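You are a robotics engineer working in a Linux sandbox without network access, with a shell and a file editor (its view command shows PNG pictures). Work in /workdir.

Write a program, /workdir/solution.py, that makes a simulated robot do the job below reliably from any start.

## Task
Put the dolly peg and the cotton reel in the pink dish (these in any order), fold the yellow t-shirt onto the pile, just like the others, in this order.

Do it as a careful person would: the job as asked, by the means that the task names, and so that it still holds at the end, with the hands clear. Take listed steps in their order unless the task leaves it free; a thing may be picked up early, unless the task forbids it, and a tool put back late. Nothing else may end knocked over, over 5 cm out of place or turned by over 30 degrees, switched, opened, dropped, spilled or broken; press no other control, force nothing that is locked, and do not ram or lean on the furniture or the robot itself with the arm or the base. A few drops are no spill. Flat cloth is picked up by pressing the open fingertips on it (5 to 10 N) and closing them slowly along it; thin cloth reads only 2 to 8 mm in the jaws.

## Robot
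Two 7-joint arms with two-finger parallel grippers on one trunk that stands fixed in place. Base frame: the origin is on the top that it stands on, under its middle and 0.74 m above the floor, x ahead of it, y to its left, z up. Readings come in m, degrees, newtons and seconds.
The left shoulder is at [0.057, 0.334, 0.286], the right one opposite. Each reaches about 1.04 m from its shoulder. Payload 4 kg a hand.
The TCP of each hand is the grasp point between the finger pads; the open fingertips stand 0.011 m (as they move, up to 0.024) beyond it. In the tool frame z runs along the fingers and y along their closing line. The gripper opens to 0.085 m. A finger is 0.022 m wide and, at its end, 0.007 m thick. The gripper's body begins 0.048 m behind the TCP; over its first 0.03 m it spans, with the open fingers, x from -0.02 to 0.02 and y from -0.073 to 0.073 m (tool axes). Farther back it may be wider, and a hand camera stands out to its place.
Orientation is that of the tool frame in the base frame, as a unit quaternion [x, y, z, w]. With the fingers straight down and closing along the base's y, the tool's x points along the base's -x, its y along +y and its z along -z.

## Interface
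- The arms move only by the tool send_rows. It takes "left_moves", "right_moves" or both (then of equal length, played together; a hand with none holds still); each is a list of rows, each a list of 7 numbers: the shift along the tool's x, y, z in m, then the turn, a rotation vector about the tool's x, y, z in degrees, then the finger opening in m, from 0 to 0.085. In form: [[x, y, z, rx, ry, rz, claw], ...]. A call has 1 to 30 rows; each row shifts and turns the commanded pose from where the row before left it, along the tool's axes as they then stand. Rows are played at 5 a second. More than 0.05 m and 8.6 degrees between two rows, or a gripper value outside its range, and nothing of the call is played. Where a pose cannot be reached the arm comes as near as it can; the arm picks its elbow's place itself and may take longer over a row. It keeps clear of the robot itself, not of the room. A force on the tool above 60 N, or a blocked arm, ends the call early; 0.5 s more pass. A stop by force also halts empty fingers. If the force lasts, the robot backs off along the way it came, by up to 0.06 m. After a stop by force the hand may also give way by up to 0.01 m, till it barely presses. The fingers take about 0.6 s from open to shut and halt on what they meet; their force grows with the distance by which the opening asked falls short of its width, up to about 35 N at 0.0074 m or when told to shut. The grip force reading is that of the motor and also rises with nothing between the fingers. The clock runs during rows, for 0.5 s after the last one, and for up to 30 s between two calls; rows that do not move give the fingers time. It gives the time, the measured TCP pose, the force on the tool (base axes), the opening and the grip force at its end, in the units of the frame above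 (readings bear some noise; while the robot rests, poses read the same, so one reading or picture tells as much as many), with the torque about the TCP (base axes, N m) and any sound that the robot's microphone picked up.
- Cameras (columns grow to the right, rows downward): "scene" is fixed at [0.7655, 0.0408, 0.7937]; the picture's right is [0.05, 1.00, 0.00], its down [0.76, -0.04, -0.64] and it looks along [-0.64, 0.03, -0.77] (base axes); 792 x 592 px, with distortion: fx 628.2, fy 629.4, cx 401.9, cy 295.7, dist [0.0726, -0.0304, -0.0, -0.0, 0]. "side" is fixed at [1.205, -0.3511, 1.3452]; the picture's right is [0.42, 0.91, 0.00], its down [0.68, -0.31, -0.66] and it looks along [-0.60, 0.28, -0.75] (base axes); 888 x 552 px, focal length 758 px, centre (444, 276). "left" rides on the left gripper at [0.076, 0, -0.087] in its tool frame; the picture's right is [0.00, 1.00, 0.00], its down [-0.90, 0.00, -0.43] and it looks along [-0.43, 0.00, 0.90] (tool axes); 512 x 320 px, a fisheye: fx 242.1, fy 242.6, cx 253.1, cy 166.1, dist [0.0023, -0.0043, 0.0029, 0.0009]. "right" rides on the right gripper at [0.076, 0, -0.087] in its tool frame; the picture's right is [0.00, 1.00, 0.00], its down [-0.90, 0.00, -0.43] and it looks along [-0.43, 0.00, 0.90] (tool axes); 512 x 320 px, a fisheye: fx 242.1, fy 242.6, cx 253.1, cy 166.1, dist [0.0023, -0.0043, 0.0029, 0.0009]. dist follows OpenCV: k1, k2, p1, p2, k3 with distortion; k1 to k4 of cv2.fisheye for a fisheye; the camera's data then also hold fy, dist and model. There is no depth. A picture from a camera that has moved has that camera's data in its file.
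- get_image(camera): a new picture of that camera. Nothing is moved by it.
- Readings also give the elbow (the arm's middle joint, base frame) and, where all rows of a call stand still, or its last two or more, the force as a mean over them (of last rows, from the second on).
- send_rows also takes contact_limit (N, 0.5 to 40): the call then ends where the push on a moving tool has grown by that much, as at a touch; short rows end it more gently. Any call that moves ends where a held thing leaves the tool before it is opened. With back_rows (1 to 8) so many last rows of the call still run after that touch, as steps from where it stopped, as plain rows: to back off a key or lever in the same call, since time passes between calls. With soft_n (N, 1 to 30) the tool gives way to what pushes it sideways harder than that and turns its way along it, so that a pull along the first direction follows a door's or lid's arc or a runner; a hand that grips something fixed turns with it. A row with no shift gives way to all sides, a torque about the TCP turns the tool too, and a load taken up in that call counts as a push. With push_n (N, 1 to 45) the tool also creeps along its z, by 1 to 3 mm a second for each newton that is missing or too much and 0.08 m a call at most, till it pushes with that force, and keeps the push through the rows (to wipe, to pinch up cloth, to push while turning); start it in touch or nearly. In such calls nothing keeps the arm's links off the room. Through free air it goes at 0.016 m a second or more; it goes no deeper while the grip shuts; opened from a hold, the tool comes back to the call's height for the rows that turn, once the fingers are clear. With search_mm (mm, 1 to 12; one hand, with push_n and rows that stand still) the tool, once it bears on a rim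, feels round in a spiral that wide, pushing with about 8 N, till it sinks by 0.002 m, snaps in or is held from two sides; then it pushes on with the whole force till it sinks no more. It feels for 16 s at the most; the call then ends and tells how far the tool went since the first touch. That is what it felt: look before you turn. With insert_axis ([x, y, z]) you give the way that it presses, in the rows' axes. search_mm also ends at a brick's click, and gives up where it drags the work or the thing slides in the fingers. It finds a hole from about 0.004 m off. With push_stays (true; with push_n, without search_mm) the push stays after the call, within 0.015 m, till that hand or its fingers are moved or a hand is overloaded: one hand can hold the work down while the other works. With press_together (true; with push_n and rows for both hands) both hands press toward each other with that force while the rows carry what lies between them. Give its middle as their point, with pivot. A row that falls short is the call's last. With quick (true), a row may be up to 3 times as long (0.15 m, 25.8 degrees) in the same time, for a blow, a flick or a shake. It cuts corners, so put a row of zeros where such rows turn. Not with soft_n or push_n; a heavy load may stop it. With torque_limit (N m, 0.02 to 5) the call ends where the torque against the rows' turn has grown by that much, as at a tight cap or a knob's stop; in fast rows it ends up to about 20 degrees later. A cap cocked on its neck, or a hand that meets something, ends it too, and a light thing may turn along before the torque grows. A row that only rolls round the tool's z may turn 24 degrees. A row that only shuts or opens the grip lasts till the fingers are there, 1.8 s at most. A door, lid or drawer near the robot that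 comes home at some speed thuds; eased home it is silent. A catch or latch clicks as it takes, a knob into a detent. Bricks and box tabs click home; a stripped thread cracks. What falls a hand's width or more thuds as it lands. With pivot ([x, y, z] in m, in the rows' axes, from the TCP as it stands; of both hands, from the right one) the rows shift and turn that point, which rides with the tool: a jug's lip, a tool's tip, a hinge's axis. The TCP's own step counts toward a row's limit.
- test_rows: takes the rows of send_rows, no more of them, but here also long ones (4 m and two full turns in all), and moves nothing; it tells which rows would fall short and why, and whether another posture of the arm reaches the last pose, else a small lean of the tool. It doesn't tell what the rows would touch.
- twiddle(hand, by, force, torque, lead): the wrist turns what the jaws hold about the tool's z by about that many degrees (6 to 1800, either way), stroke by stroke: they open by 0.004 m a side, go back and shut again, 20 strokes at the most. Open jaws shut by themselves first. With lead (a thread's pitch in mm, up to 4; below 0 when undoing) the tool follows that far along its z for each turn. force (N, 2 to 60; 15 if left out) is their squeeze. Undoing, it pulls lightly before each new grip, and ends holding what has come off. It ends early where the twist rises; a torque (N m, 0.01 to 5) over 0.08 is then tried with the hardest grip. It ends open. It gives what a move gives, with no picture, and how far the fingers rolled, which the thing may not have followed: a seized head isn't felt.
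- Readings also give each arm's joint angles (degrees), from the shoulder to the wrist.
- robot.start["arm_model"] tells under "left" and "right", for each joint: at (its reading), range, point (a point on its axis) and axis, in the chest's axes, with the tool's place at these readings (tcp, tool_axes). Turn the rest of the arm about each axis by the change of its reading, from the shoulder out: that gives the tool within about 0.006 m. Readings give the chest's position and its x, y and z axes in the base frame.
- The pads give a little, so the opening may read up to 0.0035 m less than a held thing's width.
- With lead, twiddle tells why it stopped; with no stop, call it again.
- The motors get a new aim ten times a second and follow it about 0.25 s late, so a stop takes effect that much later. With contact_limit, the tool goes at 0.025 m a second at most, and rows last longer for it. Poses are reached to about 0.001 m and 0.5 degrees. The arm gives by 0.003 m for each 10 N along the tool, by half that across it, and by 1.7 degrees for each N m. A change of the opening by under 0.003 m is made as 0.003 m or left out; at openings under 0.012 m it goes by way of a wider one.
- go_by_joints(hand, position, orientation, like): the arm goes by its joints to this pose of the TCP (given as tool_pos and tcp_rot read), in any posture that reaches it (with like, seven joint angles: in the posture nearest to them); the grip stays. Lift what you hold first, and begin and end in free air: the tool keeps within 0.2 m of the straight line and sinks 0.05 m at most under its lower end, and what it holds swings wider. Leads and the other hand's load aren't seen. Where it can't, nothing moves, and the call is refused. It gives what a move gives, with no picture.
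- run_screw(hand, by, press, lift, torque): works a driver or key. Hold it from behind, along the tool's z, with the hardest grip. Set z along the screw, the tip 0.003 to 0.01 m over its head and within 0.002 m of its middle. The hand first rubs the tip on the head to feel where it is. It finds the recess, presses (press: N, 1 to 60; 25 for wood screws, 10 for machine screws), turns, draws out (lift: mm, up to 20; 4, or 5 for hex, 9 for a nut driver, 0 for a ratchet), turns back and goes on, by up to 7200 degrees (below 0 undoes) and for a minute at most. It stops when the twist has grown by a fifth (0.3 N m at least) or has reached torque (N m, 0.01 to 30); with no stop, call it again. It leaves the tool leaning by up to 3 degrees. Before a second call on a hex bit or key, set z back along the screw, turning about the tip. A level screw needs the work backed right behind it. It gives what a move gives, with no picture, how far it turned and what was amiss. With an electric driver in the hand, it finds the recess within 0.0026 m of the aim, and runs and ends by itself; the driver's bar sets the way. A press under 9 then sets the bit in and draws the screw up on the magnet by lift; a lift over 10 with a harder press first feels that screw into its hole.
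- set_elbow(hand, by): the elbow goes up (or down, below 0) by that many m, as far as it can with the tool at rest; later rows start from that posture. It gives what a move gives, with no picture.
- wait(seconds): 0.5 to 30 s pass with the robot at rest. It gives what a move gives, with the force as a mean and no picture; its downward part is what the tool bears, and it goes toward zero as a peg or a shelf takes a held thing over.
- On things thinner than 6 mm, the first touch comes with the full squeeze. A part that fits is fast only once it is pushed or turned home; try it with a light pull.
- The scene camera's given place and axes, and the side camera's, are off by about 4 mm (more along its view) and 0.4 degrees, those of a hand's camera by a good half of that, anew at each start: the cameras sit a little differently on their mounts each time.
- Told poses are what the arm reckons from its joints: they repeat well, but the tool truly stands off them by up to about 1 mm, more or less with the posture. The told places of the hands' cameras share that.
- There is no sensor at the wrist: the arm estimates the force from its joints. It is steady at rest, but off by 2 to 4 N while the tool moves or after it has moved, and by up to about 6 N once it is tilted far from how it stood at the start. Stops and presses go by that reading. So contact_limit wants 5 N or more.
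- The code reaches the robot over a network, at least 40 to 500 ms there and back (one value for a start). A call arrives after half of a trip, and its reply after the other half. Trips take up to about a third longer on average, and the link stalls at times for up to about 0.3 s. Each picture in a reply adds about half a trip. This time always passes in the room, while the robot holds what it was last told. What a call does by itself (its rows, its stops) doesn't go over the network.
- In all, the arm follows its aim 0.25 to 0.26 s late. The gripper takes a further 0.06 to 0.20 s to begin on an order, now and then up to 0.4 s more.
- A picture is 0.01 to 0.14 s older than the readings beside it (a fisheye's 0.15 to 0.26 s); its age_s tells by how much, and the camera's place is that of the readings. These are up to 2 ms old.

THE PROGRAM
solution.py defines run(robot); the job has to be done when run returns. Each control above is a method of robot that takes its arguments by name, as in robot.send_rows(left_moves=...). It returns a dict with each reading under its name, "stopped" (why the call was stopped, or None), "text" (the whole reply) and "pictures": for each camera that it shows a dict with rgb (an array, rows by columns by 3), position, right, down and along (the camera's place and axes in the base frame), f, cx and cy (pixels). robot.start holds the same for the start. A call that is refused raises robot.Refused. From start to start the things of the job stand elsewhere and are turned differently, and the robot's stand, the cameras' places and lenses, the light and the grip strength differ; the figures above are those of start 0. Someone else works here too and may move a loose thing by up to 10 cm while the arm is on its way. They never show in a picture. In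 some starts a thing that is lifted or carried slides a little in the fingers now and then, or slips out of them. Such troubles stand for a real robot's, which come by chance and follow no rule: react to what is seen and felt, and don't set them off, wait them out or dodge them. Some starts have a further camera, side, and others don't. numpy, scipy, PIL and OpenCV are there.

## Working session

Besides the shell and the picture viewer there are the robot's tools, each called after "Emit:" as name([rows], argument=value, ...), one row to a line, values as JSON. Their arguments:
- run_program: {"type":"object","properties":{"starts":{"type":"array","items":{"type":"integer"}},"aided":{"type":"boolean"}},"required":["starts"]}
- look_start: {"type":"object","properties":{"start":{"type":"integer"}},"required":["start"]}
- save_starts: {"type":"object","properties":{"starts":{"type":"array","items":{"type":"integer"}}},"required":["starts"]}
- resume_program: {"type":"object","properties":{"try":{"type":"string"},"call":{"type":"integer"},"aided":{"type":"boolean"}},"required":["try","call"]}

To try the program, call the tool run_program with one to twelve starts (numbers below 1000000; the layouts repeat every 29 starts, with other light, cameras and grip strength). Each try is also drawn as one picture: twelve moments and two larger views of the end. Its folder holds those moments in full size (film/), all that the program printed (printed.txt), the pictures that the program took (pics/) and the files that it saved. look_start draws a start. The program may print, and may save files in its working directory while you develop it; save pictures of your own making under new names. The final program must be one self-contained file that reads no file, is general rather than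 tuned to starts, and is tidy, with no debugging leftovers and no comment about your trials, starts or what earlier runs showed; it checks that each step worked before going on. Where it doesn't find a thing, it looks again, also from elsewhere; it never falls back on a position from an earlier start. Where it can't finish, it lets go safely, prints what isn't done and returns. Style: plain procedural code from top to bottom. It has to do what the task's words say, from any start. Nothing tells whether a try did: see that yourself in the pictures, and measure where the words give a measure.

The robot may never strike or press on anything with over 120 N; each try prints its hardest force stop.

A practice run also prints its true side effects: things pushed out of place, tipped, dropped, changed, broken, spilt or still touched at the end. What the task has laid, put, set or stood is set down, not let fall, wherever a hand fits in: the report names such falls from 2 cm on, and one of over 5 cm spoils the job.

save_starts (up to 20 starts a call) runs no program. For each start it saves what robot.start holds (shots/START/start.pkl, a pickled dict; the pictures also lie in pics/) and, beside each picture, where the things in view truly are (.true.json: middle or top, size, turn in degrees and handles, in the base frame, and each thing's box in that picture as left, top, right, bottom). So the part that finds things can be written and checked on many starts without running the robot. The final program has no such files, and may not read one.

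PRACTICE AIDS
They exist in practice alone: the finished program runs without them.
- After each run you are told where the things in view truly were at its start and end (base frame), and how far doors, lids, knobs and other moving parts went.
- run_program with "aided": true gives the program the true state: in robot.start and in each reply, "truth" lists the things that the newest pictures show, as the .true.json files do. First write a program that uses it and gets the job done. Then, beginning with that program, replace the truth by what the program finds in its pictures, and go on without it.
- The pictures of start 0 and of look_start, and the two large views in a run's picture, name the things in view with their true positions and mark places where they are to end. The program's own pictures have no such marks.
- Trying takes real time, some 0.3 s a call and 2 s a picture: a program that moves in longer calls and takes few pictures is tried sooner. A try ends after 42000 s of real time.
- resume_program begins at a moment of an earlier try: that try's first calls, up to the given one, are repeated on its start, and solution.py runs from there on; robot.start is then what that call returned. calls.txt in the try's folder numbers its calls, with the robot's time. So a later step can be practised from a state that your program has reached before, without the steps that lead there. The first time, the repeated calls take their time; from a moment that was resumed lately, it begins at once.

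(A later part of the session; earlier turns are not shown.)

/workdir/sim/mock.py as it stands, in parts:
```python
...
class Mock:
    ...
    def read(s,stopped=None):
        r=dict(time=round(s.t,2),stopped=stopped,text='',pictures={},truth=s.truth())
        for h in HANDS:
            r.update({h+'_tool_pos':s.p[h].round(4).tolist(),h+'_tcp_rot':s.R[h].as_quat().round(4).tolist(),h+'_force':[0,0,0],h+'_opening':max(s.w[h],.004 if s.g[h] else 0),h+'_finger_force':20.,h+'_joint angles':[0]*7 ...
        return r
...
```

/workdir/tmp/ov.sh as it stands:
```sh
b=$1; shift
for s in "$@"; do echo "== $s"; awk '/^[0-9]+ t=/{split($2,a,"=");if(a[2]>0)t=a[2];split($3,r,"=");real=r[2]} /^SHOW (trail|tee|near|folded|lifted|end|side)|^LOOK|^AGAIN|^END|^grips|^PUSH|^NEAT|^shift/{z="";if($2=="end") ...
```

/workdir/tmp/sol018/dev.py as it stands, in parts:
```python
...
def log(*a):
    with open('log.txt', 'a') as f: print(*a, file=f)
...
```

```bash
cd /workdir/runs; awk '/^NEAT/{f=1} f' 018_start23/log.txt | grep -v "^      r\|get_image" | cut -c1-200 | sed -n '1,400p' | awk '/^AGAIN/{a++} a>=1 && a<=2' | head -120
```

```text
AGAIN
309 t=605.0 real=12667 rest/fold_shirt {'left_moves': 9}
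      l [0.4598, 0.2613, 0.3835] F[0.5, 0.3, -0.1] o0.0 g32.3 q[-24, 18, -48, 77, 13, 91, -22]
310 t=609.1 real=12683 stand_up/unwind/rest/fold_shirt {'hand': 'left'}
      l [0.4596, 0.2617, 0.3832] F[1.0, 1.7, 0.2] o0.0 g32.1 q[16, 13, 9, 78, -2, 90, -7]
311 t=0.0 real=12685 take_picture/fold_shirt {'camera': 'left'}
312 t=0.0 real=12687 take_picture/fold_shirt {'camera': 'right'}
313 t=611.2 real=12696 look_at/find/find_shirt {'left_moves': 5}
      l [0.2645, 0.2722, 0.3251] F[0.9, 0.0, -0.4] o0.0 g31.6 q[19, -14, 3, 115, 1, 78, 0]
314 t=0.0 real=12697 take_picture/look_at/find/find_shirt {'camera': 'left'}
near shirt ((array([0.176, 0.49 ]), np.float64(0.0)), np.float64(1.0))
315 t=613.9 real=12710 look_at/find/find_shirt {'left_moves': 10}
      l [0.1807, 0.4966, 0.3253] F[0.5, -0.8, 0.1] o0.0 g32.3 q[-7, -19, 32, 116, 10, 81, -18]
316 t=0.0 real=12712 take_picture/look_at/find/find_shirt {'camera': 'left'}
near shirt ((array([0.193, 0.552]), np.float64(1.127346316308914)), np.float64(0.9931428571428571))
317 t=615.1 real=12716 look_at/find/find_shirt {'left_moves': 2}
      l [0.1976, 0.5587, 0.3253] F[0.3, -0.9, -1.0] o0.0 g32.0 q[-8, -9, 43, 109, 7, 78, -8]
318 t=0.0 real=12718 take_picture/look_at/find/find_shirt {'camera': 'left'}
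near shirt ((array([0.195, 0.551]), np.float64(1.1354435244452454)), np.float64(0.9987119626469168))
319 t=616.0 real=12722 look_over/find_shirt/fold_shirt {'left_moves': 1, 'right_moves': 1}
      l [0.1996, 0.5581, 0.3241] F[-2.0, 1.8, 1.3] o0.0 g32.1 q[-8, -10, 43, 110, 7, 77, -9]
320 t=619.4 real=12736 stand_up/unwind/look_over/find_shirt {'hand': 'left'}
      l [0.1992, 0.5577, 0.324] F[0.1, 1.6, 1.7] o0.0 g31.8 q[-64, -6, -5, 108, -1, 77, 1]
321 t=0.0 real=12737 take_picture/look_over/find_shirt/fold_shirt {'camera': 'left'}
322 t=620.5 real=12742 look_over/find_shirt/fold_shirt {'left_moves': 2, 'right_moves': 2}
      l [0.1526, 0.5076, 0.3243] F[1.4, 1.5, -0.2] o0.0 g33.0 q[-66, -15, -2, 116, -1, 79, 2]
323 t=0.0 real=12744 take_picture/look_over/find_shirt/fold_shirt {'camera': 'left'}
pile [0.203 0.542] 328.5 work [0.228 0.02 ]
324 t=625.1 real=12765 rest/slide_dish/make_room {'left_moves': 9}
      l [0.4606, 0.26, 0.3836] F[-0.2, 0.4, 0.1] o0.0 g32.2 q[-24, 18, -49, 77, 14, 91, -23]
325 t=628.5 real=12781 stand_up/unwind/rest/slide_dish {'hand': 'left'}
      l [0.4605, 0.2598, 0.3834] F[0.0, 0.3, -0.4] o0.0 g32.1 q[16, 12, 8, 78, -2, 89, -8]
326 t=631.1 real=12791 slide_dish/make_room/fold_shirt {'right_moves': 9}
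327 t=0.0 real=12792 take_picture/slide_dish/make_room/fold_shirt {'camera': 'right'}
328 t=632.2 real=12798 slide_dish/make_room/fold_shirt {'right_moves': 2}
329 t=634.1 real=12805 lower/slide_dish/make_room {'right_moves': 1, 'contact_limit': 8}
330 t=635.7 real=12813 slide_dish/make_room/fold_shirt {'right_moves': 3}
331 t=639.3 real=12835 slide_dish/make_room/fold_shirt {'right_moves': 15}
332 t=641.3 real=12845 slide_dish/make_room/fold_shirt {'right_moves': 2}
333 t=642.9 real=12851 slide_dish/make_room/fold_shirt {'right_moves': 5}
334 t=645.1 real=12860 rest/slide_dish/make_room {'right_moves': 8}
335 t=647.2 real=12869 look_at/find_dish/slide_dish {'right_moves': 7}
336 t=0.0 real=12871 take_picture/look_at/find_dish/slide_dish {'camera': 'right'}
337 t=649.6 real=12881 rest/find/find_shirt {'right_moves': 7}
338 t=651.4 real=12889 look_at/find/find_shirt {'left_moves': 5}
      l [0.2646, 0.2719, 0.3245] F[2.1, 0.6, 2.0] o0.0 g31.8 q[19, -13, 2, 114, 1, 79, 0]
339 t=0.0 real=12890 take_picture/look_at/find/find_shirt {'camera': 'left'}
near shirt ((array([0.175, 0.49 ]), np.float64(0.0)), np.float64(1.0))
340 t=654.1 real=12901 look_at/find/find_shirt {'left_moves': 10}
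      l [0.1799, 0.4967, 0.3246] F[2.2, 0.5, 1.0] o0.0 g31.7 q[-8, -19, 32, 116, 10, 81, -17]
341 t=0.0 real=12903 take_picture/look_at/find/find_shirt {'camera': 'left'}
near shirt ((array([0.194, 0.55 ]), np.float64(1.12842116812487)), np.float64(0.9874592833876221))
342 t=655.4 real=12910 look_at/find/find_shirt {'left_moves': 2}
      l [0.1986, 0.5576, 0.3243] F[-0.6, -1.1, 1.2] o0.0 g32.0 q[-9, -9, 43, 110, 7, 77, -8]
343 t=0.0 real=12911 take_picture/look_at/find/find_shirt {'camera': 'left'}
near shirt ((array([0.194, 0.55 ]), np.float64(1.1354437907613544)), np.float64(0.997024766806047))
344 t=656.3 real=12915 look_over/find_shirt/fold_shirt {'left_moves': 1, 'right_moves': 1}
      l [0.1976, 0.5553, 0.3252] F[1.5, 0.7, 1.1] o0.0 g32.2 q[-9, -10, 43, 110, 6, 78, -8]
345 t=659.6 real=12928 stand_up/unwind/look_over/find_shirt {'hand': 'left'}
      l [0.1973, 0.5553, 0.3255] F[-1.6, 1.3, -0.8] o0.0 g32.4 q[-64, -6, -5, 109, -1, 77, 2]
346 t=0.0 real=12930 take_picture/look_over/find_shirt/fold_shirt {'camera': 'left'}
347 t=661.7 real=12939 trail/draw_out/spread {'left_moves': 3, 'right_moves': 3}
      l [0.1973, 0.5554, 0.3256] F[-1.6, 1.3, -0.7] o0.0 g32.1 q[-64, -6, -5, 108, -1, 77, 2]
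348 t=664.9 real=12951 press_and_shut/pinch_corner/trail {'left_moves': 12}
      l [0.1207, 0.5797, 0.0843] F[-0.3, 2.1, 0.2] o0.0399 g0.1 q[-80, 21, 5, 134, -16, 30, -35]
349 t=666.2 real=12957 press_and_shut/pinch_corner/trail {'left_moves': 2, 'push_n': 8}
      l [0.1208, 0.579, 0.0809] F[0.0, 1.5, 1.7] o0.0 g31.8 q[-80, 22, 5, 135, -16, 30, -35]
350 t=669.6 real=12969 press_and_shut/pinch_corner/trail {'left_moves': 14}
      l [0.1317, 0.5766, 0.0828] F[1.0, 1.5, 1.9] o0.0399 g0.0 q[-78, 21, -8, 135, 10, 28, 14]
351 t=671.8 real=13019 press_and_shut/pinch_corner/trail {'left_moves': 4, 'push_n': 8}
      l [0.1315, 0.5766, 0.076] F[1.7, 2.0, 0.2] o0.0 g32.1 q[-78, 22, -7, 135, 10, 27, 14]
352 t=674.0 real=13043 press_and_shut/pinch_corner/trail {'left_moves': 8}
      l [0.1427, 0.5705, 0.0817] F[0.6, 2.2, 1.1] o0.0399 g0.2 q[-73, 21, 0, 136, -3, 27, -15]
353 t=675.8 real=13106 press_and_shut/pinch_corner/trail {'left_moves': 4, 'push_n': 8}
      l [0.1422, 0.5703, 0.0767] F[1.2, 0.7, 2.0] o0.0 g32.3 q[-73, 22, 0, 136, -3, 26, -15]
354 t=677.0 real=13145 let_go/put_down/fold_sides {'left_moves': 1}
      l [0.1422, 0.5703, 0.0767] F[1.1, 0.7, 2.0] o0.0301 g0.0 q[-73, 22, 0, 136, -3, 26, -15]
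355 t=678.2 real=13190 let_go/put_down/fold_sides {'left_moves': 3}
      l [0.1419, 0.5721, 0.1865] F[2.2, 4.2, -0.8] o0.0301 g0.0 q[-72, 5, 2, 126, -2, 52, -17]
356 t=683.6 real=13216 look_over/fold_sides/fold_shirt {'left_moves': 19, 'right_moves': 19}
      l [0.3037, -0.0015, 0.4241] F[1.4, 2.0, -0.8] o0.0 g31.9 q[13, 27, -72, 68, 25, 102, -23]
357 t=687.8 real=13234 stand_up/unwind/look_over/fold_sides {'hand': 'left'}
      l [0.3038, -0.0008, 0.4243] F[0.9, 1.7, -1.5] o0.0 g32.2 q[55, 14, 2, 69, -1, 98, 1]
358 t=0.0 real=13236 take_picture/look_over/fold_sides/fold_shirt {'camera': 'left'}
AGAIN
359 t=690.6 real=13249 rest/fold_shirt {'left_moves': 7, 'right_moves': 7}
      l [0.4605, 0.2579, 0.3837] F[1.3, 0.9, -1.3] o0.0 g31.6 q[26, 13, 22, 79, -5, 89, -5]
360 t=0.0 real=13251 take_picture/fold_shirt {'camera': 'left'}
361 t=0.0 real=13253 take_picture/fold_shirt {'camera': 'right'}
362 t=692.6 real=13260 look_at/find/find_shirt {'left_moves': 5}
      l [0.2633, 0.272, 0.3248] F[2.5, 1.3, 2.6] o0.0 g32.0 q[36, -14, 14, 115, 4, 79, -6]
363 t=0.0 real=13262 take_picture/look_at/find/find_shirt {'camera': 'left'}
near shirt ((array([0.176, 0.488]), np.float64(0.0)), np.float64(1.0))
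364 t=695.3 real=13274 look_at/find/find_shirt {'left_moves': 9}
      l [0.1819, 0.4947, 0.3251] F[-0.1, 1.8, -0.2] o0.0 g32.2 q[8, -23, 39, 116, 14, 82, -26]
365 t=0.0 real=13276 take_picture/look_at/find/find_shirt {'camera': 'left'}
near shirt ((array([0.194, 0.552]), np.float64(1.1273493789441675)), np.float64(0.986100950987564))
366 t=696.4 real=13281 look_at/find/find_shirt {'left_moves': 2}
      l [0.1984, 0.5588, 0.3239] F[-1.3, 0.9, 0.2] o0.0 g32.0 q[12, -14, 57, 110, 12, 79, -16]
367 t=0.0 real=13284 take_picture/look_at/find/find_shirt {'camera': 'left'}
near shirt ((array([0.194, 0.55 ]), np.float64(1.1354435244452454)), np.float64(0.9983937033170026))
368 t=698.2 real=13291 look_over/find_shirt/fold_shirt {'left_moves': 1, 'right_moves': 1}
      l [0.1988, 0.5583, 0.325] F[0.0, 0.6, 0.5] o0.0 g32.1 q[11, -15, 56, 110, 12, 79, -17]
369 t=702.4 real=13308 stand_up/unwind/look_over/find_shirt {'hand': 'left'}
      l [0.1991, 0.5585, 0.3252] F[0.1, 2.6, 1.4] o0.0 g32.4 q[-64, -6, -4, 108, 0, 77, 1]
370 t=0.0 real=13310 take_picture/look_over/find_shirt/fold_shirt {'camera': 'left'}
371 t=703.7 real=13315 look_over/find_shirt/fold_shirt {'left_moves': 2, 'right_moves': 2}
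      l [0.1515, 0.5071, 0.3245] F[0.9, 2.2, -0.9] o0.0 g31.7 q[-68, -15, -3, 116, -1, 80, 3]
372 t=0.0 real=13317 take_picture/look_over/find_shirt/fold_shirt {'camera': 'left'}
pile [0.203 0.542] 328.5 work [0.228 0.02 ]
373 t=705.2 real=13322 trail/draw_out/spread {'left_moves': 3, 'right_moves': 3}
      l [0.1517, 0.5071, 0.3244] F[0.9, 2.2, -0.9] o0.0 g32.4 q[-68, -15, -3, 116, -1, 80, 3]
374 t=709.0 real=13338 press_and_shut/pinch_corner/trail {'left_moves': 16}
      l [0.1178, 0.5778, 0.0856] F[0.5, 3.5, 1.5] o0.0399 g0.0 q[-74, 21, 14, 135, -21, 31, 149]
375 t=710.4 real=13344 press_and_shut/pinch_corner/trail {'left_moves': 2, 'push_n': 8}
      l [0.118, 0.5781, 0.0835] F[2.6, 1.8, 3.0] o0.0 g32.1 q[-74, 21, 14, 136, -21, 31, 149]
376 t=714.2 real=13359 press_and_shut/pinch_corner/trail {'left_moves': 16}
      l [0.1295, 0.5741, 0.0826] F[-0.6, 2.8, 0.1] o0.0399 g0.0 q[-44, 24, 38, 136, -26, 32, 40]
377 t=716.2 real=13392 press_and_shut/pinch_corner/trail {'left_moves': 4, 'push_n': 8}
      l [0.1295, 0.5738, 0.0772] F[-0.1, 2.0, 1.0] o0.0 g32.0 q[-45, 24, 37, 137, -27, 30, 42]
```

```bash
cd /workdir/tmp; sh ov.sh 018 16 18 20 21 23 24 25 27 28 10 0; grep -H "^pile" ../runs/018_*/log.txt -B3 | grep -o "start[0-9]*\|t=[0-9.]* real=[0-9]*" | paste - - | awk '$2!="t=0.0"' | tail -30
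```

```text
== 16
trail 0.237 @169 | trail 0.255 @199 | trail 0.285 @226 | side 1 0.66 0.24 0.320 @251 | trail 0.370 @272 | side -1 0.76 0.15 0.276 @296 | LAY@296 | near 0.77 0.368 @334 | LOOK 0.77/0.82 up0 L0.368 ex-0.004@334 | LAY@334 | near 0.81 0.403 @371 | LOOK 0.81/0.81 up1 L0.403 ex-0.002@371 | LAY@371 | near 0.94 0.420 @409 | LOOK 0.94/0.79 up0 L0.420 ex-0.011@409 | folded 0.168 0.410 0.92 @446 | folded 0.170 0.202 0.94 @519 | lifted 0 1700 @536 | lean -0.74@544 | end 0.183 0.204 0.95  z0.082@560 | END [ 0.028  0.    -0.006 -0.004] 11@560 | PUSH 0 -1 right c0.0@560 | end 0.183 0.204 0.94  z0.082@576 | END [ 0.024  0.001 -0.007 -0.004] 9@576 | PUSH 0 -1 right c0.0@576 | end 0.183 0.205 0.93  z0.082@592 | END [ 0.02   0.001 -0.006 -0.004] 11@592 | PUSH 0 -1 right c0.0@592 | end 0.183 0.204 0.93  z0.082@608 | END [ 0.02   0.001 -0.006 -0.004] 9@608 | NEAT True@608 | end spread 0.178 0.202 0.96  z0.082@634 | end brush 0.187 0.189 0.94  z0.085@656 | real 14886
== 18
trail 0.166 @155 | trail 0.257 @180 | trail 0.270 @212 | side -1 0.55 0.86 0.221 @241 | trail 0.312 @260 | trail 0.292 @307 | trail 0.245 @331 | trail 0.237 @352 | trail 0.220 @378 | trail 0.319 @419 | side -1 0.75 0.05 0.264 @445 | LAY@445 | near 0.59 0.333 @486 | side -1 0.71 0.02 0.264 @486 | trail 0.403 @511 | side -1 0.70 0.05 0.275 @540 | LAY@540 | near 0.86 0.394 @579 | LOOK 0.86/0.81 up0 L0.394 ex0.004@579 | folded 0.178 0.398 0.93 @605 | folded 0.186 0.186 0.96 @646 | lifted 0 1860 @658 | lean -0.55@664 | end 0.180 0.197 0.92  z0.085@680 | END [ 0.005  0.013 -0.    -0.025] -4@680 | PUSH 1 -1 left c0.0@680 | end 0.180 0.197 0.92  z0.085@693 | END [ 0.004  0.01   0.    -0.022] -4@693 | NEAT True@693 | end brush 0.189 0.181 0.96  z0.085@711 | end spread 0.189 0.182 0.96  z0.085@732 | real 17007
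== 20
trail 0.258 @166 | trail 0.301 @193 | side 1 0.75 0.05 0.299 @223 | LAY@223 | near 0.79 0.414 @275 | LOOK 0.79/0.82 up0 L0.414 ex0.005@275 | LAY@275 | near 0.79 0.366 @313 | LOOK 0.79/0.81 up1 L0.366 ex0.002@313 | LAY@313 | near 0.91 0.415 @358 | LOOK 0.91/0.79 up0 L0.415 ex0.004@358 | folded 0.174 0.409 0.98 @386 | folded 0.176 0.199 0.99 @428 | lifted 0 1763 @441 | lean 0.684@449 | end 0.180 0.205 0.97  z0.082@469 | END [ 0.011 -0.014 -0.003  0.007] -4@469 | PUSH 0 -1 left c0.0@469 | end 0.180 0.205 0.98  z0.082@486 | END [ 0.009 -0.014 -0.002  0.007] -2@486 | NEAT True@486 | end spread 0.182 0.206 0.97  z0.076@504 | end brush 0.178 0.200 0.98  z0.096@522 | real 13285
== 21
trail 0.258 @166 | trail 0.346 @194 | tee 0.95 @219 | LAY@219 | near 0.64 0.361 @256 | side 1 0.61 0.05 0.259 @256 | LAY@256 | near 0.64 0.346 @300 | side 1 0.55 0.00 0.214 @300 | LAY@300 | near 0.68 0.328 @341 | LOOK 0.68/0.79 up0 L0.328 ex-0.025@341 | LAY@341 | near 0.86 0.406 @382 | LOOK 0.86/0.78 up0 L0.406 ex-0.020@382 | folded 0.163 0.414 0.97 @419 | folded 0.171 0.206 0.97 @480 | lifted 0 1706 @496 | lean 0.554@505 | end 0.172 0.206 0.93  z0.08@527 | END [ 0.005 -0.014 -0.003  0.002] -2@527 | NEAT True@527 | end brush 0.175 0.183 0.95  z0.105@541 | end spread 0.182 0.186 0.92  z0.101@559 | real 14013
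== 23
trail 0.247 @178 | trail 0.344 @206 | side 1 0.70 0.07 0.295 @230 | LAY@230 | near 0.79 0.386 @274 | LOOK 0.79/0.82 up0 L0.386 ex0.013@274 | LAY@274 | near 0.91 0.414 @320 | LOOK 0.91/0.81 up1 L0.414 ex-0.003@320 | LAY@320 | near 0.91 0.411 @358 | LOOK 0.91/0.79 up0 L0.411 ex0.001@358 | folded 0.184 0.409 0.97 @388 | folded 0.186 0.202 0.96 @451 | lifted 795 1860 @470 | folded 0.200 0.208 0.94 @480 | lifted 0 2000 @498 | lean 0.935@508 | end 0.205 0.199 0.89  z0.093@536 | END [ 0.02   0.001  0.012 -0.015] 3@536 | PUSH 0 -1 left c0.0@536 | end 0.205 0.198 0.89  z0.093@545 | END [ 0.018  0.     0.013 -0.015] 3@545 | PUSH 0 -1 left c0.0@545 | end 0.205 0.199 0.89  z0.093@554 | END [ 0.019  0.001  0.012 -0.015] 3@554 | PUSH 0 -1 left c0.0@554 | end 0.205 0.198 0.89  z0.093@563 | END [ 0.018  0.     0.013 -0.015] 3@563 | NEAT False@563 | end spread 0.212 0.200 0.88  z0.094@582 | end brush 0.212 0.198 0.89  z0.093@601 | AGAIN@601 | AGAIN@687 | AGAIN@727 | AGAIN@767 | real 14068
== 24
trail 0.162 @149 | trail 0.309 @174 | side 1 0.73 0.06 0.299 @196 | LAY@196 | near 0.73 0.368 @238 | LOOK 0.73/0.82 up0 L0.368 ex0.011@238 | LAY@238 | near 0.91 0.410 @277 | LOOK 0.91/0.81 up1 L0.410 ex-0.008@277 | LAY@277 | near 0.92 0.412 @314 | LOOK 0.92/0.79 up0 L0.412 ex0.000@314 | folded 0.175 0.404 0.95 @338 | folded 0.174 0.198 0.96 @376 | lifted 0 1743 @387 | lean 0.559@394 | end 0.178 0.197 0.97  z0.08@414 | END [ 0.02  -0.012 -0.012  0.002] 5@414 | PUSH 0 -1 left c0.0@414 | end 0.178 0.197 0.96  z0.08@424 | END [ 0.015 -0.012 -0.009  0.001] 5@424 | PUSH 0 -1 left c0.0@424 | end 0.177 0.197 0.96  z0.08@433 | END [ 0.016 -0.013 -0.01   0.002] 6@433 | PUSH 0 -1 left c0.0@433 | end 0.177 0.197 0.96  z0.08@443 | END [ 0.017 -0.012 -0.012  0.002] 5@443 | NEAT True@443 | end brush 0.189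 0.177 0.95  z0.102@466 | end spread 0.191 0.176 0.95  z0.102@482 | real 11479
== 25
trail 0.257 @162 | trail 0.313 @190 | trail 0.332 @247 | side 1 0.74 0.12 0.288 @271 | trail 0.382 @289 | side 1 0.53 0.79 0.300 @314 | side -1 0.53 0.86 0.278 @314 | tee 0.92 @314 | LAY@314 | near 0.60 0.302 @358 | side 1 0.60 0.61 0.293 @358 | side -1 0.60 0.06 0.292 @358 | LAY@358 | near 0.91 0.422 @391 | LOOK 0.91/0.81 up0 L0.422 ex-0.029@391 | folded 0.165 0.420 0.99 @409 | folded 0.169 0.205 0.98 @479 | lifted 0 1691 @494 | lean -0.69@500 | end 0.175 0.209 0.99  z0.08@523 | END [ 0.021 -0.003 -0.003  0.003] 9@523 | PUSH 0 -1 right c0.0@523 | end 0.176 0.209 0.99  z0.08@541 | END [ 0.021 -0.002 -0.003  0.001] 9@541 | PUSH 0 -1 right c0.0@541 | end 0.175 0.209 0.99  z0.08@559 | END [ 0.02  -0.003 -0.004  0.001] 9@559 | PUSH 0 -1 right c0.0@559 | end 0.176 0.209 0.99  z0.08@578 | END [ 0.021 -0.002 -0.003  0.001] 9@578 | NEAT True@578 | end spread 0.176 0.211 0.99  z0.08@605 | end brush 0.177 0.211 1.00  z0.08@637 | real 13515
== 27
trail 0.214 @158 | trail 0.265 @183 | trail 0.307 @207 | side 1 0.54 1.00 0.282 @230 | trail 0.255 @249 | trail 0.248 @275 | trail 0.229 @302 | trail 0.269 @325 | side -1 0.76 0.21 0.239 @351 | LAY@351 | trail 0.312 @413 | trail 0.311 @469 | tee 0.90 @493 | LAY@493 | near 0.86 0.414 @538 | LOOK 0.86/0.82 up0 L0.414 ex-0.038@538 | LAY@538 | near 0.94 0.418 @574 | LOOK 0.94/0.81 up1 L0.418 ex0.002@574 | LAY@574 | near 0.92 0.417 @612 | LOOK 0.92/0.79 up0 L0.417 ex-0.004@612 | folded 0.167 0.412 0.98 @638 | folded 0.176 0.198 0.96 @680 | lifted 5 1760 @691 | lean 0.416@697 | real 17080
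== 28
trail 0.216 @154 | trail 0.323 @177 | side 1 0.71 0.06 0.268 @202 | LAY@202 | trail 0.279 @257 | trail 0.246 @283 | trail 0.313 @306 | side -1 0.71 0.14 0.307 @329 | LAY@329 | near 0.71 0.389 @369 | LOOK 0.71/0.82 up0 L0.389 ex-0.002@369 | LAY@369 | near 0.85 0.410 @409 | LOOK 0.85/0.81 up1 L0.410 ex-0.004@409 | LAY@409 | near 0.91 0.412 @445 | LOOK 0.91/0.79 up0 L0.412 ex0.009@445 | folded 0.168 0.415 0.95 @465 | folded 0.166 0.200 0.97 @508 | lifted 602 1654 @520 | folded 0.182 0.196 0.97 @531 | lifted 0 1820 @548 | lean -0.57@554 | end 0.181 0.210 0.93  z0.086@567 | END [ 0.005 -0.011  0.009  0.004] 9@567 | NEAT True@567 | end spread 0.180 0.209 0.92  z0.083@582 | end brush 0.181 0.209 0.93  z0.081@596 | real 14490
== 10
trail 0.238 @153 | trail 0.247 @179 | trail 0.283 @206 | side 1 0.53 0.97 0.242 @227 | side -1 0.54 0.01 0.224 @227 | trail 0.388 @246 | side 1 0.58 1.00 0.247 @266 | trail 0.294 @287 | trail 0.245 @319 | trail 0.258 @347 | trail 0.316 @380 | side 1 0.53 0.46 0.243 @402 | trail 0.298 @424 | trail 0.272 @456 | trail 0.247 @484 | trail 0.250 @514 | side -1 0.58 0.31 0.243 @538 | trail 0.285 @561 | trail 0.290 @597 | side -1 0.62 0.15 0.227 @624 | trail 0.333 @642 | tee 0.79 @668 | trail 0.327 @689 | real 17036
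== 0
trail 0.255 @163 | trail 0.363 @187 | side 1 0.72 0.08 0.303 @209 | LAY@209 | near 0.84 0.403 @261 | LOOK 0.84/0.82 up0 L0.403 ex0.007@261 | folded 0.176 0.407 0.92 @290 | folded 0.197 0.211 0.95 @355 | lifted 4 1971 @372 | lean 0.607@380 | end 0.201 0.202 0.90  z0.08@402 | END [ 0.033 -0.011 -0.005  0.001] 3@402 | PUSH 0 -1 left c0.0@402 | end 0.200 0.204 0.90  z0.08@414 | END [ 0.033 -0.011 -0.005  0.001] 1@414 | PUSH 0 -1 left c0.0@414 | end 0.199 0.202 0.91  z0.08@426 | END [ 0.031 -0.011 -0.005  0.001] 3@426 | PUSH 0 -1 left c0.0@426 | end 0.198 0.203 0.91  z0.08@438 | END [ 0.031 -0.011 -0.005  0.001] 3@438 | NEAT False@438 | end brush 0.187 0.200 0.91  z0.101@459 | end spread 0.189 0.200 0.90  z0.101@477 | AGAIN@477 | trail 0.242 @562 | trail 0.311 @594 | side -1 0.73 0.06 0.257 @621 | LAY@621 | near 0.62 0.356 @660 | side -1 0.71 0.03 0.212 @660 | LAY@660 | trail 0.364 @722 | AGAIN@755 | real 16452
start0	start0
start0	start0
t=0.0 real=8680	start0
start10	start10
start10	start16
start16	start16
t=0.0 real=416	start16
start18	start18
start18	start20
start20	start20
t=0.0 real=404	start20
start21	start21
start21	start23
start23	start23
t=0.0 real=511	start23
start23	start23
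start23	start23
start23	start23
t=0.0 real=13317	start23
start23	t=740.7 real=13660
start23	start23
t=0.0 real=13662	start23
start24	start24
start24	start25
start25	start25
t=0.0 real=408	start25
start27	start27
start27	start28
start28	start28
t=0.0 real=379	start28
```

```bash
cd /workdir/runs; for a in 27:351 28:202 0:660; do k=${a%:*}; t=${a#*:}; echo "=== $k"; awk -v T=$t '/^[0-9]+ t=/{split($2,a,"=");if(a[2]>0)t=a[2]} t>=T && t<T+45' 018_start$k/log.txt | grep -v "get_image\|camera" | cut -c1-215 | awk '/^pair/{f=1} f' | head -42; done
```

```text
=== 27
pair 0.20 right [ 0.398  0.189  0.008 -0.524 -0.181  0.105] -> [ 0.262 -0.105  0.018 -1.571] left [ 0.159  0.204  0.008 -0.524 -0.363  0.209] -> [ 0.173  0.22   0.018 -1.571]
grips [0.204 0.085 0.115 0.41 ] goal (array([ 0.232, -0.19 ]), 1.5707963267948966) spots [0.398 0.189 0.159 0.204]
171 t=356.7 real=6542 press_and_shut/pinch/lay_flat {'right_moves': 14, 'left_moves': 14}
      l [0.1661, 0.1991, 0.0351] F[-1.1, 1.2, -1.3] o0.04 g0.0 q[45, 36, 4, 136, -13, 33, 1]
      r [0.4033, 0.1877, 0.0345] F[0.5, 0.3, 0.5] o0.04 g0.0 q[48, 59, -5, 63, -8, 60, -76]
172 t=368.2 real=7336 press_and_shut/pinch/lay_flat {'right_moves': 4, 'left_moves': 4, 'push_n': 8}
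      l [0.1632, 0.2015, 0.0305] F[-1.1, 1.1, 9.7] o0.0084 g15.0 q[45, 36, 4, 137, -13, 32, 1]
      r [0.4016, 0.1915, 0.0277] F[0.6, -0.2, 9.2] o0.0013 g1.5 q[49, 60, -5, 63, -8, 59, -76]
173 t=369.8 real=7461 press_and_shut/pinch/lay_flat {'right_moves': 4}
      r [0.3934, 0.1754, 0.0286] F[-0.2, 0.7, 0.6] o0.0405 g0.0 q[48, 58, -5, 66, -9, 59, -76]
174 t=372.4 real=7670 press_and_shut/pinch/lay_flat {'right_moves': 4, 'push_n': 8}
      r [0.3935, 0.1782, 0.0279] F[0.1, 0.5, 7.1] o0.0036 g23.4 q[48, 58, -5, 66, -9, 58, -76]
175 t=376.6 real=7944 carry/lay_flat/spread {'right_moves': 30, 'left_moves': 30}
      l [0.4073, 0.2221, 0.4915] F[-0.3, 0.0, -2.0] o0.0 g19.3 q[41, 6, 29, 67, -3, 104, 76]
      r [0.4026, -0.11, 0.579] F[0.8, 0.8, -0.2] o0.0032 g24.2 q[43, 6, 16, 51, -6, 105, -120]
      STOP stopped in row 16 (left hand): the held thing left the tool; the commanded pose is now the measured one
      # stopped in row 16 (left hand): the held thing left the tool; the commanded pose is now the measured one
176 t=380.0 real=8118 carry/put_down/fold_sides {'right_moves': 14}
      r [0.1463, -0.1038, 0.0524] F[-0.2, 1.5, 0.7] o0.0032 g24.2 q[61, 28, -1, 135, -11, 27, -142]
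177 t=381.3 real=8176 let_go/put_down/fold_sides {'right_moves': 1}
      r [0.1466, -0.1037, 0.0528] F[-0.5, 1.3, 0.0] o0.0304 g0.0 q[61, 28, -1, 135, -11, 27, -142]
178 t=383.3 real=8188 let_go/put_down/fold_sides {'right_moves': 3}
      r [0.1535, -0.0993, 0.1623] F[0.1, 1.0, 0.2] o0.0304 g0.0 q[63, 12, 2, 126, -7, 52, -146]
179 t=386.7 real=8201 look_over/fold_sides/fold_shirt {'left_moves': 12, 'right_moves': 12}
      l [0.3081, -0.0029, 0.4236] F[0.5, 1.2, -1.1] o0.0 g19.5 q[65, 14, 17, 69, -4, 97, 4]
      r [0.541, -0.2991, 0.3827] F[0.1, 0.2, 0.7] o0.0 g17.9 q[-8, 25, -20, 62, 8, 94, -12]
181 t=391.2 real=8219 trail/draw_out/spread {'right_moves': 14, 'left_moves': 14}
      l [0.5415, 0.5805, 0.3838] F[-0.7, 1.0, -1.6] o0.0 g19.2 q[-9, 37, 48, 47, -28, 104, 25]
      r [0.5406, -0.2982, 0.3834] F[0.3, 0.0, 0.8] o0.0 g17.5 q[-8, 25, -20, 62, 8, 94, -12]
182 t=393.8 real=8229 stand_up/unwind/trail/draw_out {'hand': 'left'}
      l [0.5411, 0.5808, 0.3843] F[-0.2, 1.4, -1.8] o0.0 g19.2 q[-23, 34, 10, 46, -6, 101, 13]
=== 28
pair 0.18 left [ 0.395 -0.057  0.008  0.681  0.     0.   ] -> [0.262 0.145 0.018 1.571] right [ 0.149 -0.163  0.008  0.681 -0.271 -0.22 ] -> [ 0.173 -0.18   0.018  1.571]
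grips [0.204 0.085 0.115 0.41 ] goal (array([0.232, 0.23 ]), -1.5707963267948966) spots [ 0.395 -0.057  0.149 -0.163]
109 t=206.7 real=2500 press_and_shut/pinch/lay_flat {'left_moves': 14, 'right_moves': 14}
      l [0.3965, -0.0572, 0.0324] F[0.9, 0.6, 0.3] o0.04 g0.0 q[56, 46, 11, 93, -11, 42, -79]
      r [0.1539, -0.1565, 0.0353] F[-0.6, 1.1, 0.0] o0.04 g0.1 q[44, 35, -12, 134, 3, 31, -19]
110 t=217.9 real=2935 press_and_shut/pinch/lay_flat {'left_moves': 4, 'right_moves': 4, 'push_n': 8}
      l [0.3973, -0.0584, 0.0265] F[0.2, 0.2, 7.7] o0.0036 g6.0 q[55, 47, 10, 93, -12, 41, -78]
      r [0.1521, -0.1589, 0.0264] F[2.5, -1.9, 6.5] o0.005 g32.0 q[45, 36, -12, 135, 3, 28, -20]
111 t=221.9 real=3094 carry/lay_flat/spread {'left_moves': 30, 'right_moves': 30}
      l [0.466, 0.1471, 0.5789] F[0.0, 0.7, 0.3] o0.0 g25.4 q[45, 11, 30, 46, -6, 105, -110]
      r [0.4734, -0.1827, 0.491] F[0.1, -0.7, 0.4] o0.005 g31.6 q[17, 16, 0, 54, -5, 106, 72]
      STOP stopped in row 17 (left hand): the held thing left the tool; the commanded pose is now the measured one
      # stopped in row 17 (left hand): the held thing left the tool; the commanded pose is now the measured one
112 t=226.2 real=3237 carry/put_down/fold_sides {'right_moves': 18}
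      r [0.1462, -0.1746, 0.0518] F[0.2, 0.1, 1.7] o0.005 g31.4 q[55, 30, -8, 137, 6, 32, 22]
113 t=227.4 real=3272 let_go/put_down/fold_sides {'right_moves': 1}
      r [0.1462, -0.1738, 0.0524] F[-0.6, -0.5, 1.3] o0.0299 g0.1 q[54, 30, -8, 137, 6, 32, 22]
114 t=228.8 real=3307 let_go/put_down/fold_sides {'right_moves': 3}
      r [0.1538, -0.1618, 0.1622] F[0.6, -1.4, 0.3] o0.0299 g0.0 q[51, 13, -12, 127, 2, 59, 26]
115 t=233.1 real=3330 look_over/fold_sides/fold_shirt {'left_moves': 19, 'right_moves': 19}
      l [0.3082, -0.0026, 0.4234] F[1.7, 1.8, 0.0] o0.0 g25.5 q[53, 14, 0, 68, 0, 98, 1]
      r [0.4604, -0.3409, 0.3843] F[-1.6, 0.7, -0.4] o0.0 g24.3 q[17, 12, 25, 80, -5, 90, 2]
117 t=235.4 real=3339 look_over/fold_sides/fold_shirt {'right_moves': 7, 'left_moves': 7}
      l [0.4591, 0.2615, 0.3826] F[-1.0, -0.1, -1.0] o0.0 g25.0 q[27, 13, 24, 79, -5, 89, -5]
      r [0.3383, -0.085, 0.4216] F[-0.8, -1.1, 0.6] o0.0 g23.8 q[43, 8, 2, 77, 0, 96, 1]
SHOW side 1 0.35 0.49 0.317 {'centre': [0.286, -0.19, 0.018], 'own_corners': [[0.23, -0.125, 0.002], [0.153, -0.167, 0.035], [0.376, -0.124, 0.008], [0.341, -0.235, 0.001]], 'neck': [0.422, -0.194, 0.003], 'lies_ope
120 t=239.2 real=3355 trail/draw_out/spread {'left_moves': 8, 'right_moves': 8}
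      l [0.4588, 0.2604, 0.3828] F[-1.1, -0.3, -1.7] o0.0 g26.0 q[27, 12, 24, 79, -5, 89, -5]
      r [0.5403, -0.379, 0.3833] F[-3.0, -0.4, 0.9] o0.0 g24.6 q[9, 24, 26, 63, -11, 94, 7]
121 t=241.1 real=3362 stand_up/unwind/trail/draw_out {'hand': 'right'}
      r [0.5402, -0.3789, 0.3832] F[-1.2, -0.9, 1.1] o0.0 g24.1 q[4, 24, 17, 63, -7, 94, 4]
122 t=246.7 real=3390 press_and_shut/pinch_corner/trail {'left_moves': 25}
      l [0.0978, -0.1578, 0.0324] F[-0.3, 1.3, -2.2] o0.04 g0.0 q[70, 47, -20, 96, 16, 40, 75]
=== 0
pair 0.13 right [ 0.422  0.039  0.008 -1.326  0.     0.   ] -> [ 0.262 -0.105  0.018 -1.571] left [ 0.294  0.208  0.008 -1.326 -0.034  0.135] -> [ 0.173  0.22   0.018 -1.571]
grips [0.204 0.085 0.115 0.41 ] goal (array([ 0.232, -0.19 ]), 1.5707963267948966) spots [0.422 0.039 0.294 0.208]
315 t=665.6 real=14033 press_and_shut/pinch/lay_flat {'right_moves': 12, 'left_moves': 12}
      l [0.2938, 0.2051, 0.0333] F[0.3, 0.0, 2.3] o0.04 g0.1 q[40, 31, 7, 135, 4, 20, 38]
      r [0.4222, 0.0389, 0.0321] F[0.0, 1.0, -0.8] o0.04 g0.0 q[52, 47, 10, 91, -11, 43, -112]
316 t=673.7 real=14446 press_and_shut/pinch/lay_flat {'right_moves': 4, 'left_moves': 4, 'push_n': 8}
      l [0.2942, 0.2058, 0.0287] F[-1.4, 0.7, 8.0] o0.0038 g34.8 q[39, 32, 7, 135, 5, 19, 39]
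      r [0.4243, 0.0402, 0.0271] F[1.0, 1.3, 8.1] o0.0026 g18.3 q[52, 47, 10, 92, -12, 42, -112]
317 t=680.5 real=14724 carry/lay_flat/spread {'right_moves': 30, 'left_moves': 30}
      l [0.3061, 0.2136, 0.3565] F[-1.4, -16.1, 6.1] o0.0038 g34.4 q[24, -8, 2, 104, -3, 80, 69]
      r [0.3056, -0.0965, 0.44] F[-0.6, 16.9, -4.3] o0.0019 g17.6 q[56, 2, 13, 80, 0, 96, -132]
318 t=681.7 real=14772 carry/lay_flat/spread {'right_moves': 9, 'left_moves': 9}
      l [0.4171, 0.2293, 0.3509] F[-1.4, -1.2, 1.5] o0.0038 g35.0 q[20, 8, 6, 90, -2, 82, 76]
      r [0.4174, -0.1133, 0.4458] F[0.0, 1.3, 0.1] o0.0 g3.3 q[48, 14, 23, 65, -4, 100, -117]
      STOP stopped in row 3 (right hand): the held thing left the tool; the commanded pose is now the measured one
      # stopped in row 3 (right hand): the held thing left the tool; the commanded pose is now the measured one
319 t=686.5 real=14944 carry/put_down/fold_sides {'left_moves': 20}
      l [0.1498, 0.2138, 0.0512] F[-0.5, 1.3, 2.7] o0.0038 g35.0 q[41, 34, -8, 136, 3, 37, 37]
320 t=687.8 real=14993 let_go/put_down/fold_sides {'left_moves': 1}
      l [0.15, 0.2129, 0.0509] F[-0.8, -0.8, 2.8] o0.0301 g0.1 q[41, 34, -9, 136, 3, 37, 37]
321 t=689.1 real=15035 let_go/put_down/fold_sides {'left_moves': 3}
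      l [0.165, 0.1988, 0.1613] F[-1.4, 1.3, 1.3] o0.0301 g0.1 q[38, 17, -12, 126, 0, 63, 40]
322 t=692.4 real=15064 look_over/fold_sides/fold_shirt {'left_moves': 12, 'right_moves': 12}
      l [0.3089, -0.0013, 0.4225] F[-0.1, 0.4, 1.7] o0.0 g28.3 q[46, 15, -10, 68, 2, 97, -2]
      r [0.4599, -0.34, 0.3846] F[0.5, 0.1, 0.3] o0.0 g3.5 q[14, 12, 21, 80, -4, 90, 2]
324 t=694.7 real=15079 look_over/fold_sides/fold_shirt {'left_moves': 3, 'right_moves': 3}
      l [0.2677, 0.0896, 0.4224] F[-0.9, -0.2, 2.1] o0.0 g27.6 q[41, 1, -8, 85, 0, 94, 0]
      r [0.4599, -0.261, 0.3833] F[-0.1, 0.6, -0.2] o0.0 g3.6 q[22, 12, 16, 78, -4, 90, -6]
326 t=696.4 real=15089 look_over/fold_sides/fold_shirt {'left_moves': 2, 'right_moves': 2}
      l [0.2027, 0.1506, 0.4231] F[-1.1, -0.3, 3.0] o0.0 g27.8 q[44, -11, -5, 95, -1, 96, 2]
      r [0.4599, -0.2592, 0.3843] F[0.2, 0.3, -0.1] o0.0 g3.6 q[22, 12, 16, 78, -4, 90, -6]
328 t=701.5 real=15116 trail/draw_out/spread {'right_moves': 13, 'left_moves': 13}
      l [0.5391, 0.5798, 0.3845] F[-0.7, 0.4, 2.1] o0.0 g27.6 q[-11, 36, 41, 48, -23, 103, 23]
      r [0.4599, -0.2596, 0.3843] F[0.0, 0.3, -0.4] o0.0 g3.5 q[22, 12, 16, 78, -4, 90, -6]
329 t=704.6 real=15131 stand_up/unwind/trail/draw_out {'hand': 'left'}
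      l [0.5395, 0.5798, 0.3844] F[-0.7, -0.3, 1.5] o0.0 g28.0 q[-24, 33, 8, 46, -4, 100, 12]
```

```bash
cd /workdir/runs; python - <<'E'
import glob,ast,numpy as np,cv2
ims=[]
for f in sorted(glob.glob('01[3-8]_*/log.txt')):
    S=[l for l in open(f).read().split('\n') if l.startswith('SHOW')]
    for i,l in enumerate(S):
        if l.split()[1]=='tee':
            T=ast.literal_eval(l[l.index('{'):]);nx=[s[5:s.index('{')] for s in S[i+1:i+5] if s.split()[1] in('near','trail')][:1]
            print(f[:-8],i+1,l[5:14],np.array(T['own_corners'])[:,:2].round(2).tolist(),nx)
            im=cv2.imread(f[:-7]+'v%02d_tee_top.png'%(i+1))
            if im is not None:
                im=im[70:370,70:370].copy();cv2.putText(im,f[:-8]+l[8:14],(2,14),0,.5,(0,0,255),1);ims.append((float(l.split()[2]),im))
ims=[i for _,i in sorted(ims,key=lambda e:e[0])]
while len(ims)%5: ims.append(ims[0]*0)
cv2.imwrite('/workdir/tmp/o.png',np.vstack([np.hstack(ims[i:i+5]) for i in range(0,len(ims),5)]))
E
```

```text
014_start1 12 tee 0.91  [[0.47, 0.19], [0.46, -0.14], [0.15, -0.19], [0.2, 0.25]] []
014_start4 5 tee 0.84  [[0.46, -0.55], [0.44, -0.23], [0.18, -0.21], [0.15, -0.53]] ['trail 0.278 ']
014_start4 12 tee 0.92  [[0.49, -0.52], [0.46, -0.2], [0.16, -0.15], [0.18, -0.62]] ['trail 0.332 ']
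015_start10 13 tee 0.76  [[0.4, 0.48], [0.41, 0.2], [0.19, 0.14], [0.21, 0.59]] ['trail 0.359 ']
015_start14 5 tee 0.83  [[0.16, -0.11], [0.19, -0.17], [0.46, -0.08], [0.13, 0.21]] ['trail 0.305 ']
015_start26 4 tee 0.80  [[0.24, -0.12], [0.22, -0.19], [0.46, -0.04], [0.14, 0.2]] ['trail 0.316 ']
015_start4 7 tee 0.93  [[0.5, -0.51], [0.47, -0.21], [0.17, -0.15], [0.17, -0.62]] ['near 0.91 0.416 ']
015_start8 7 tee 0.93  [[0.49, -0.49], [0.45, -0.17], [0.16, -0.12], [0.17, -0.59]] ['near 0.65 0.334 ']
018_start10 27 tee 0.79  [[0.4, 0.24], [0.4, 0.53], [0.17, 0.56], [0.19, 0.17]] ['trail 0.327 ']
018_start21 5 tee 0.95  [[0.5, 0.18], [0.48, -0.15], [0.17, -0.2], [0.14, 0.22]] ['near 0.64 0.361 ']
018_start25 11 tee 0.92  [[0.47, -0.5], [0.45, -0.19], [0.17, -0.13], [0.17, -0.59]] ['near 0.60 0.302 ']
018_start27 17 tee 0.90  [[0.46, -0.14], [0.44, 0.18], [0.15, 0.2], [0.12, -0.19]] ['near 0.86 0.414 ']
```

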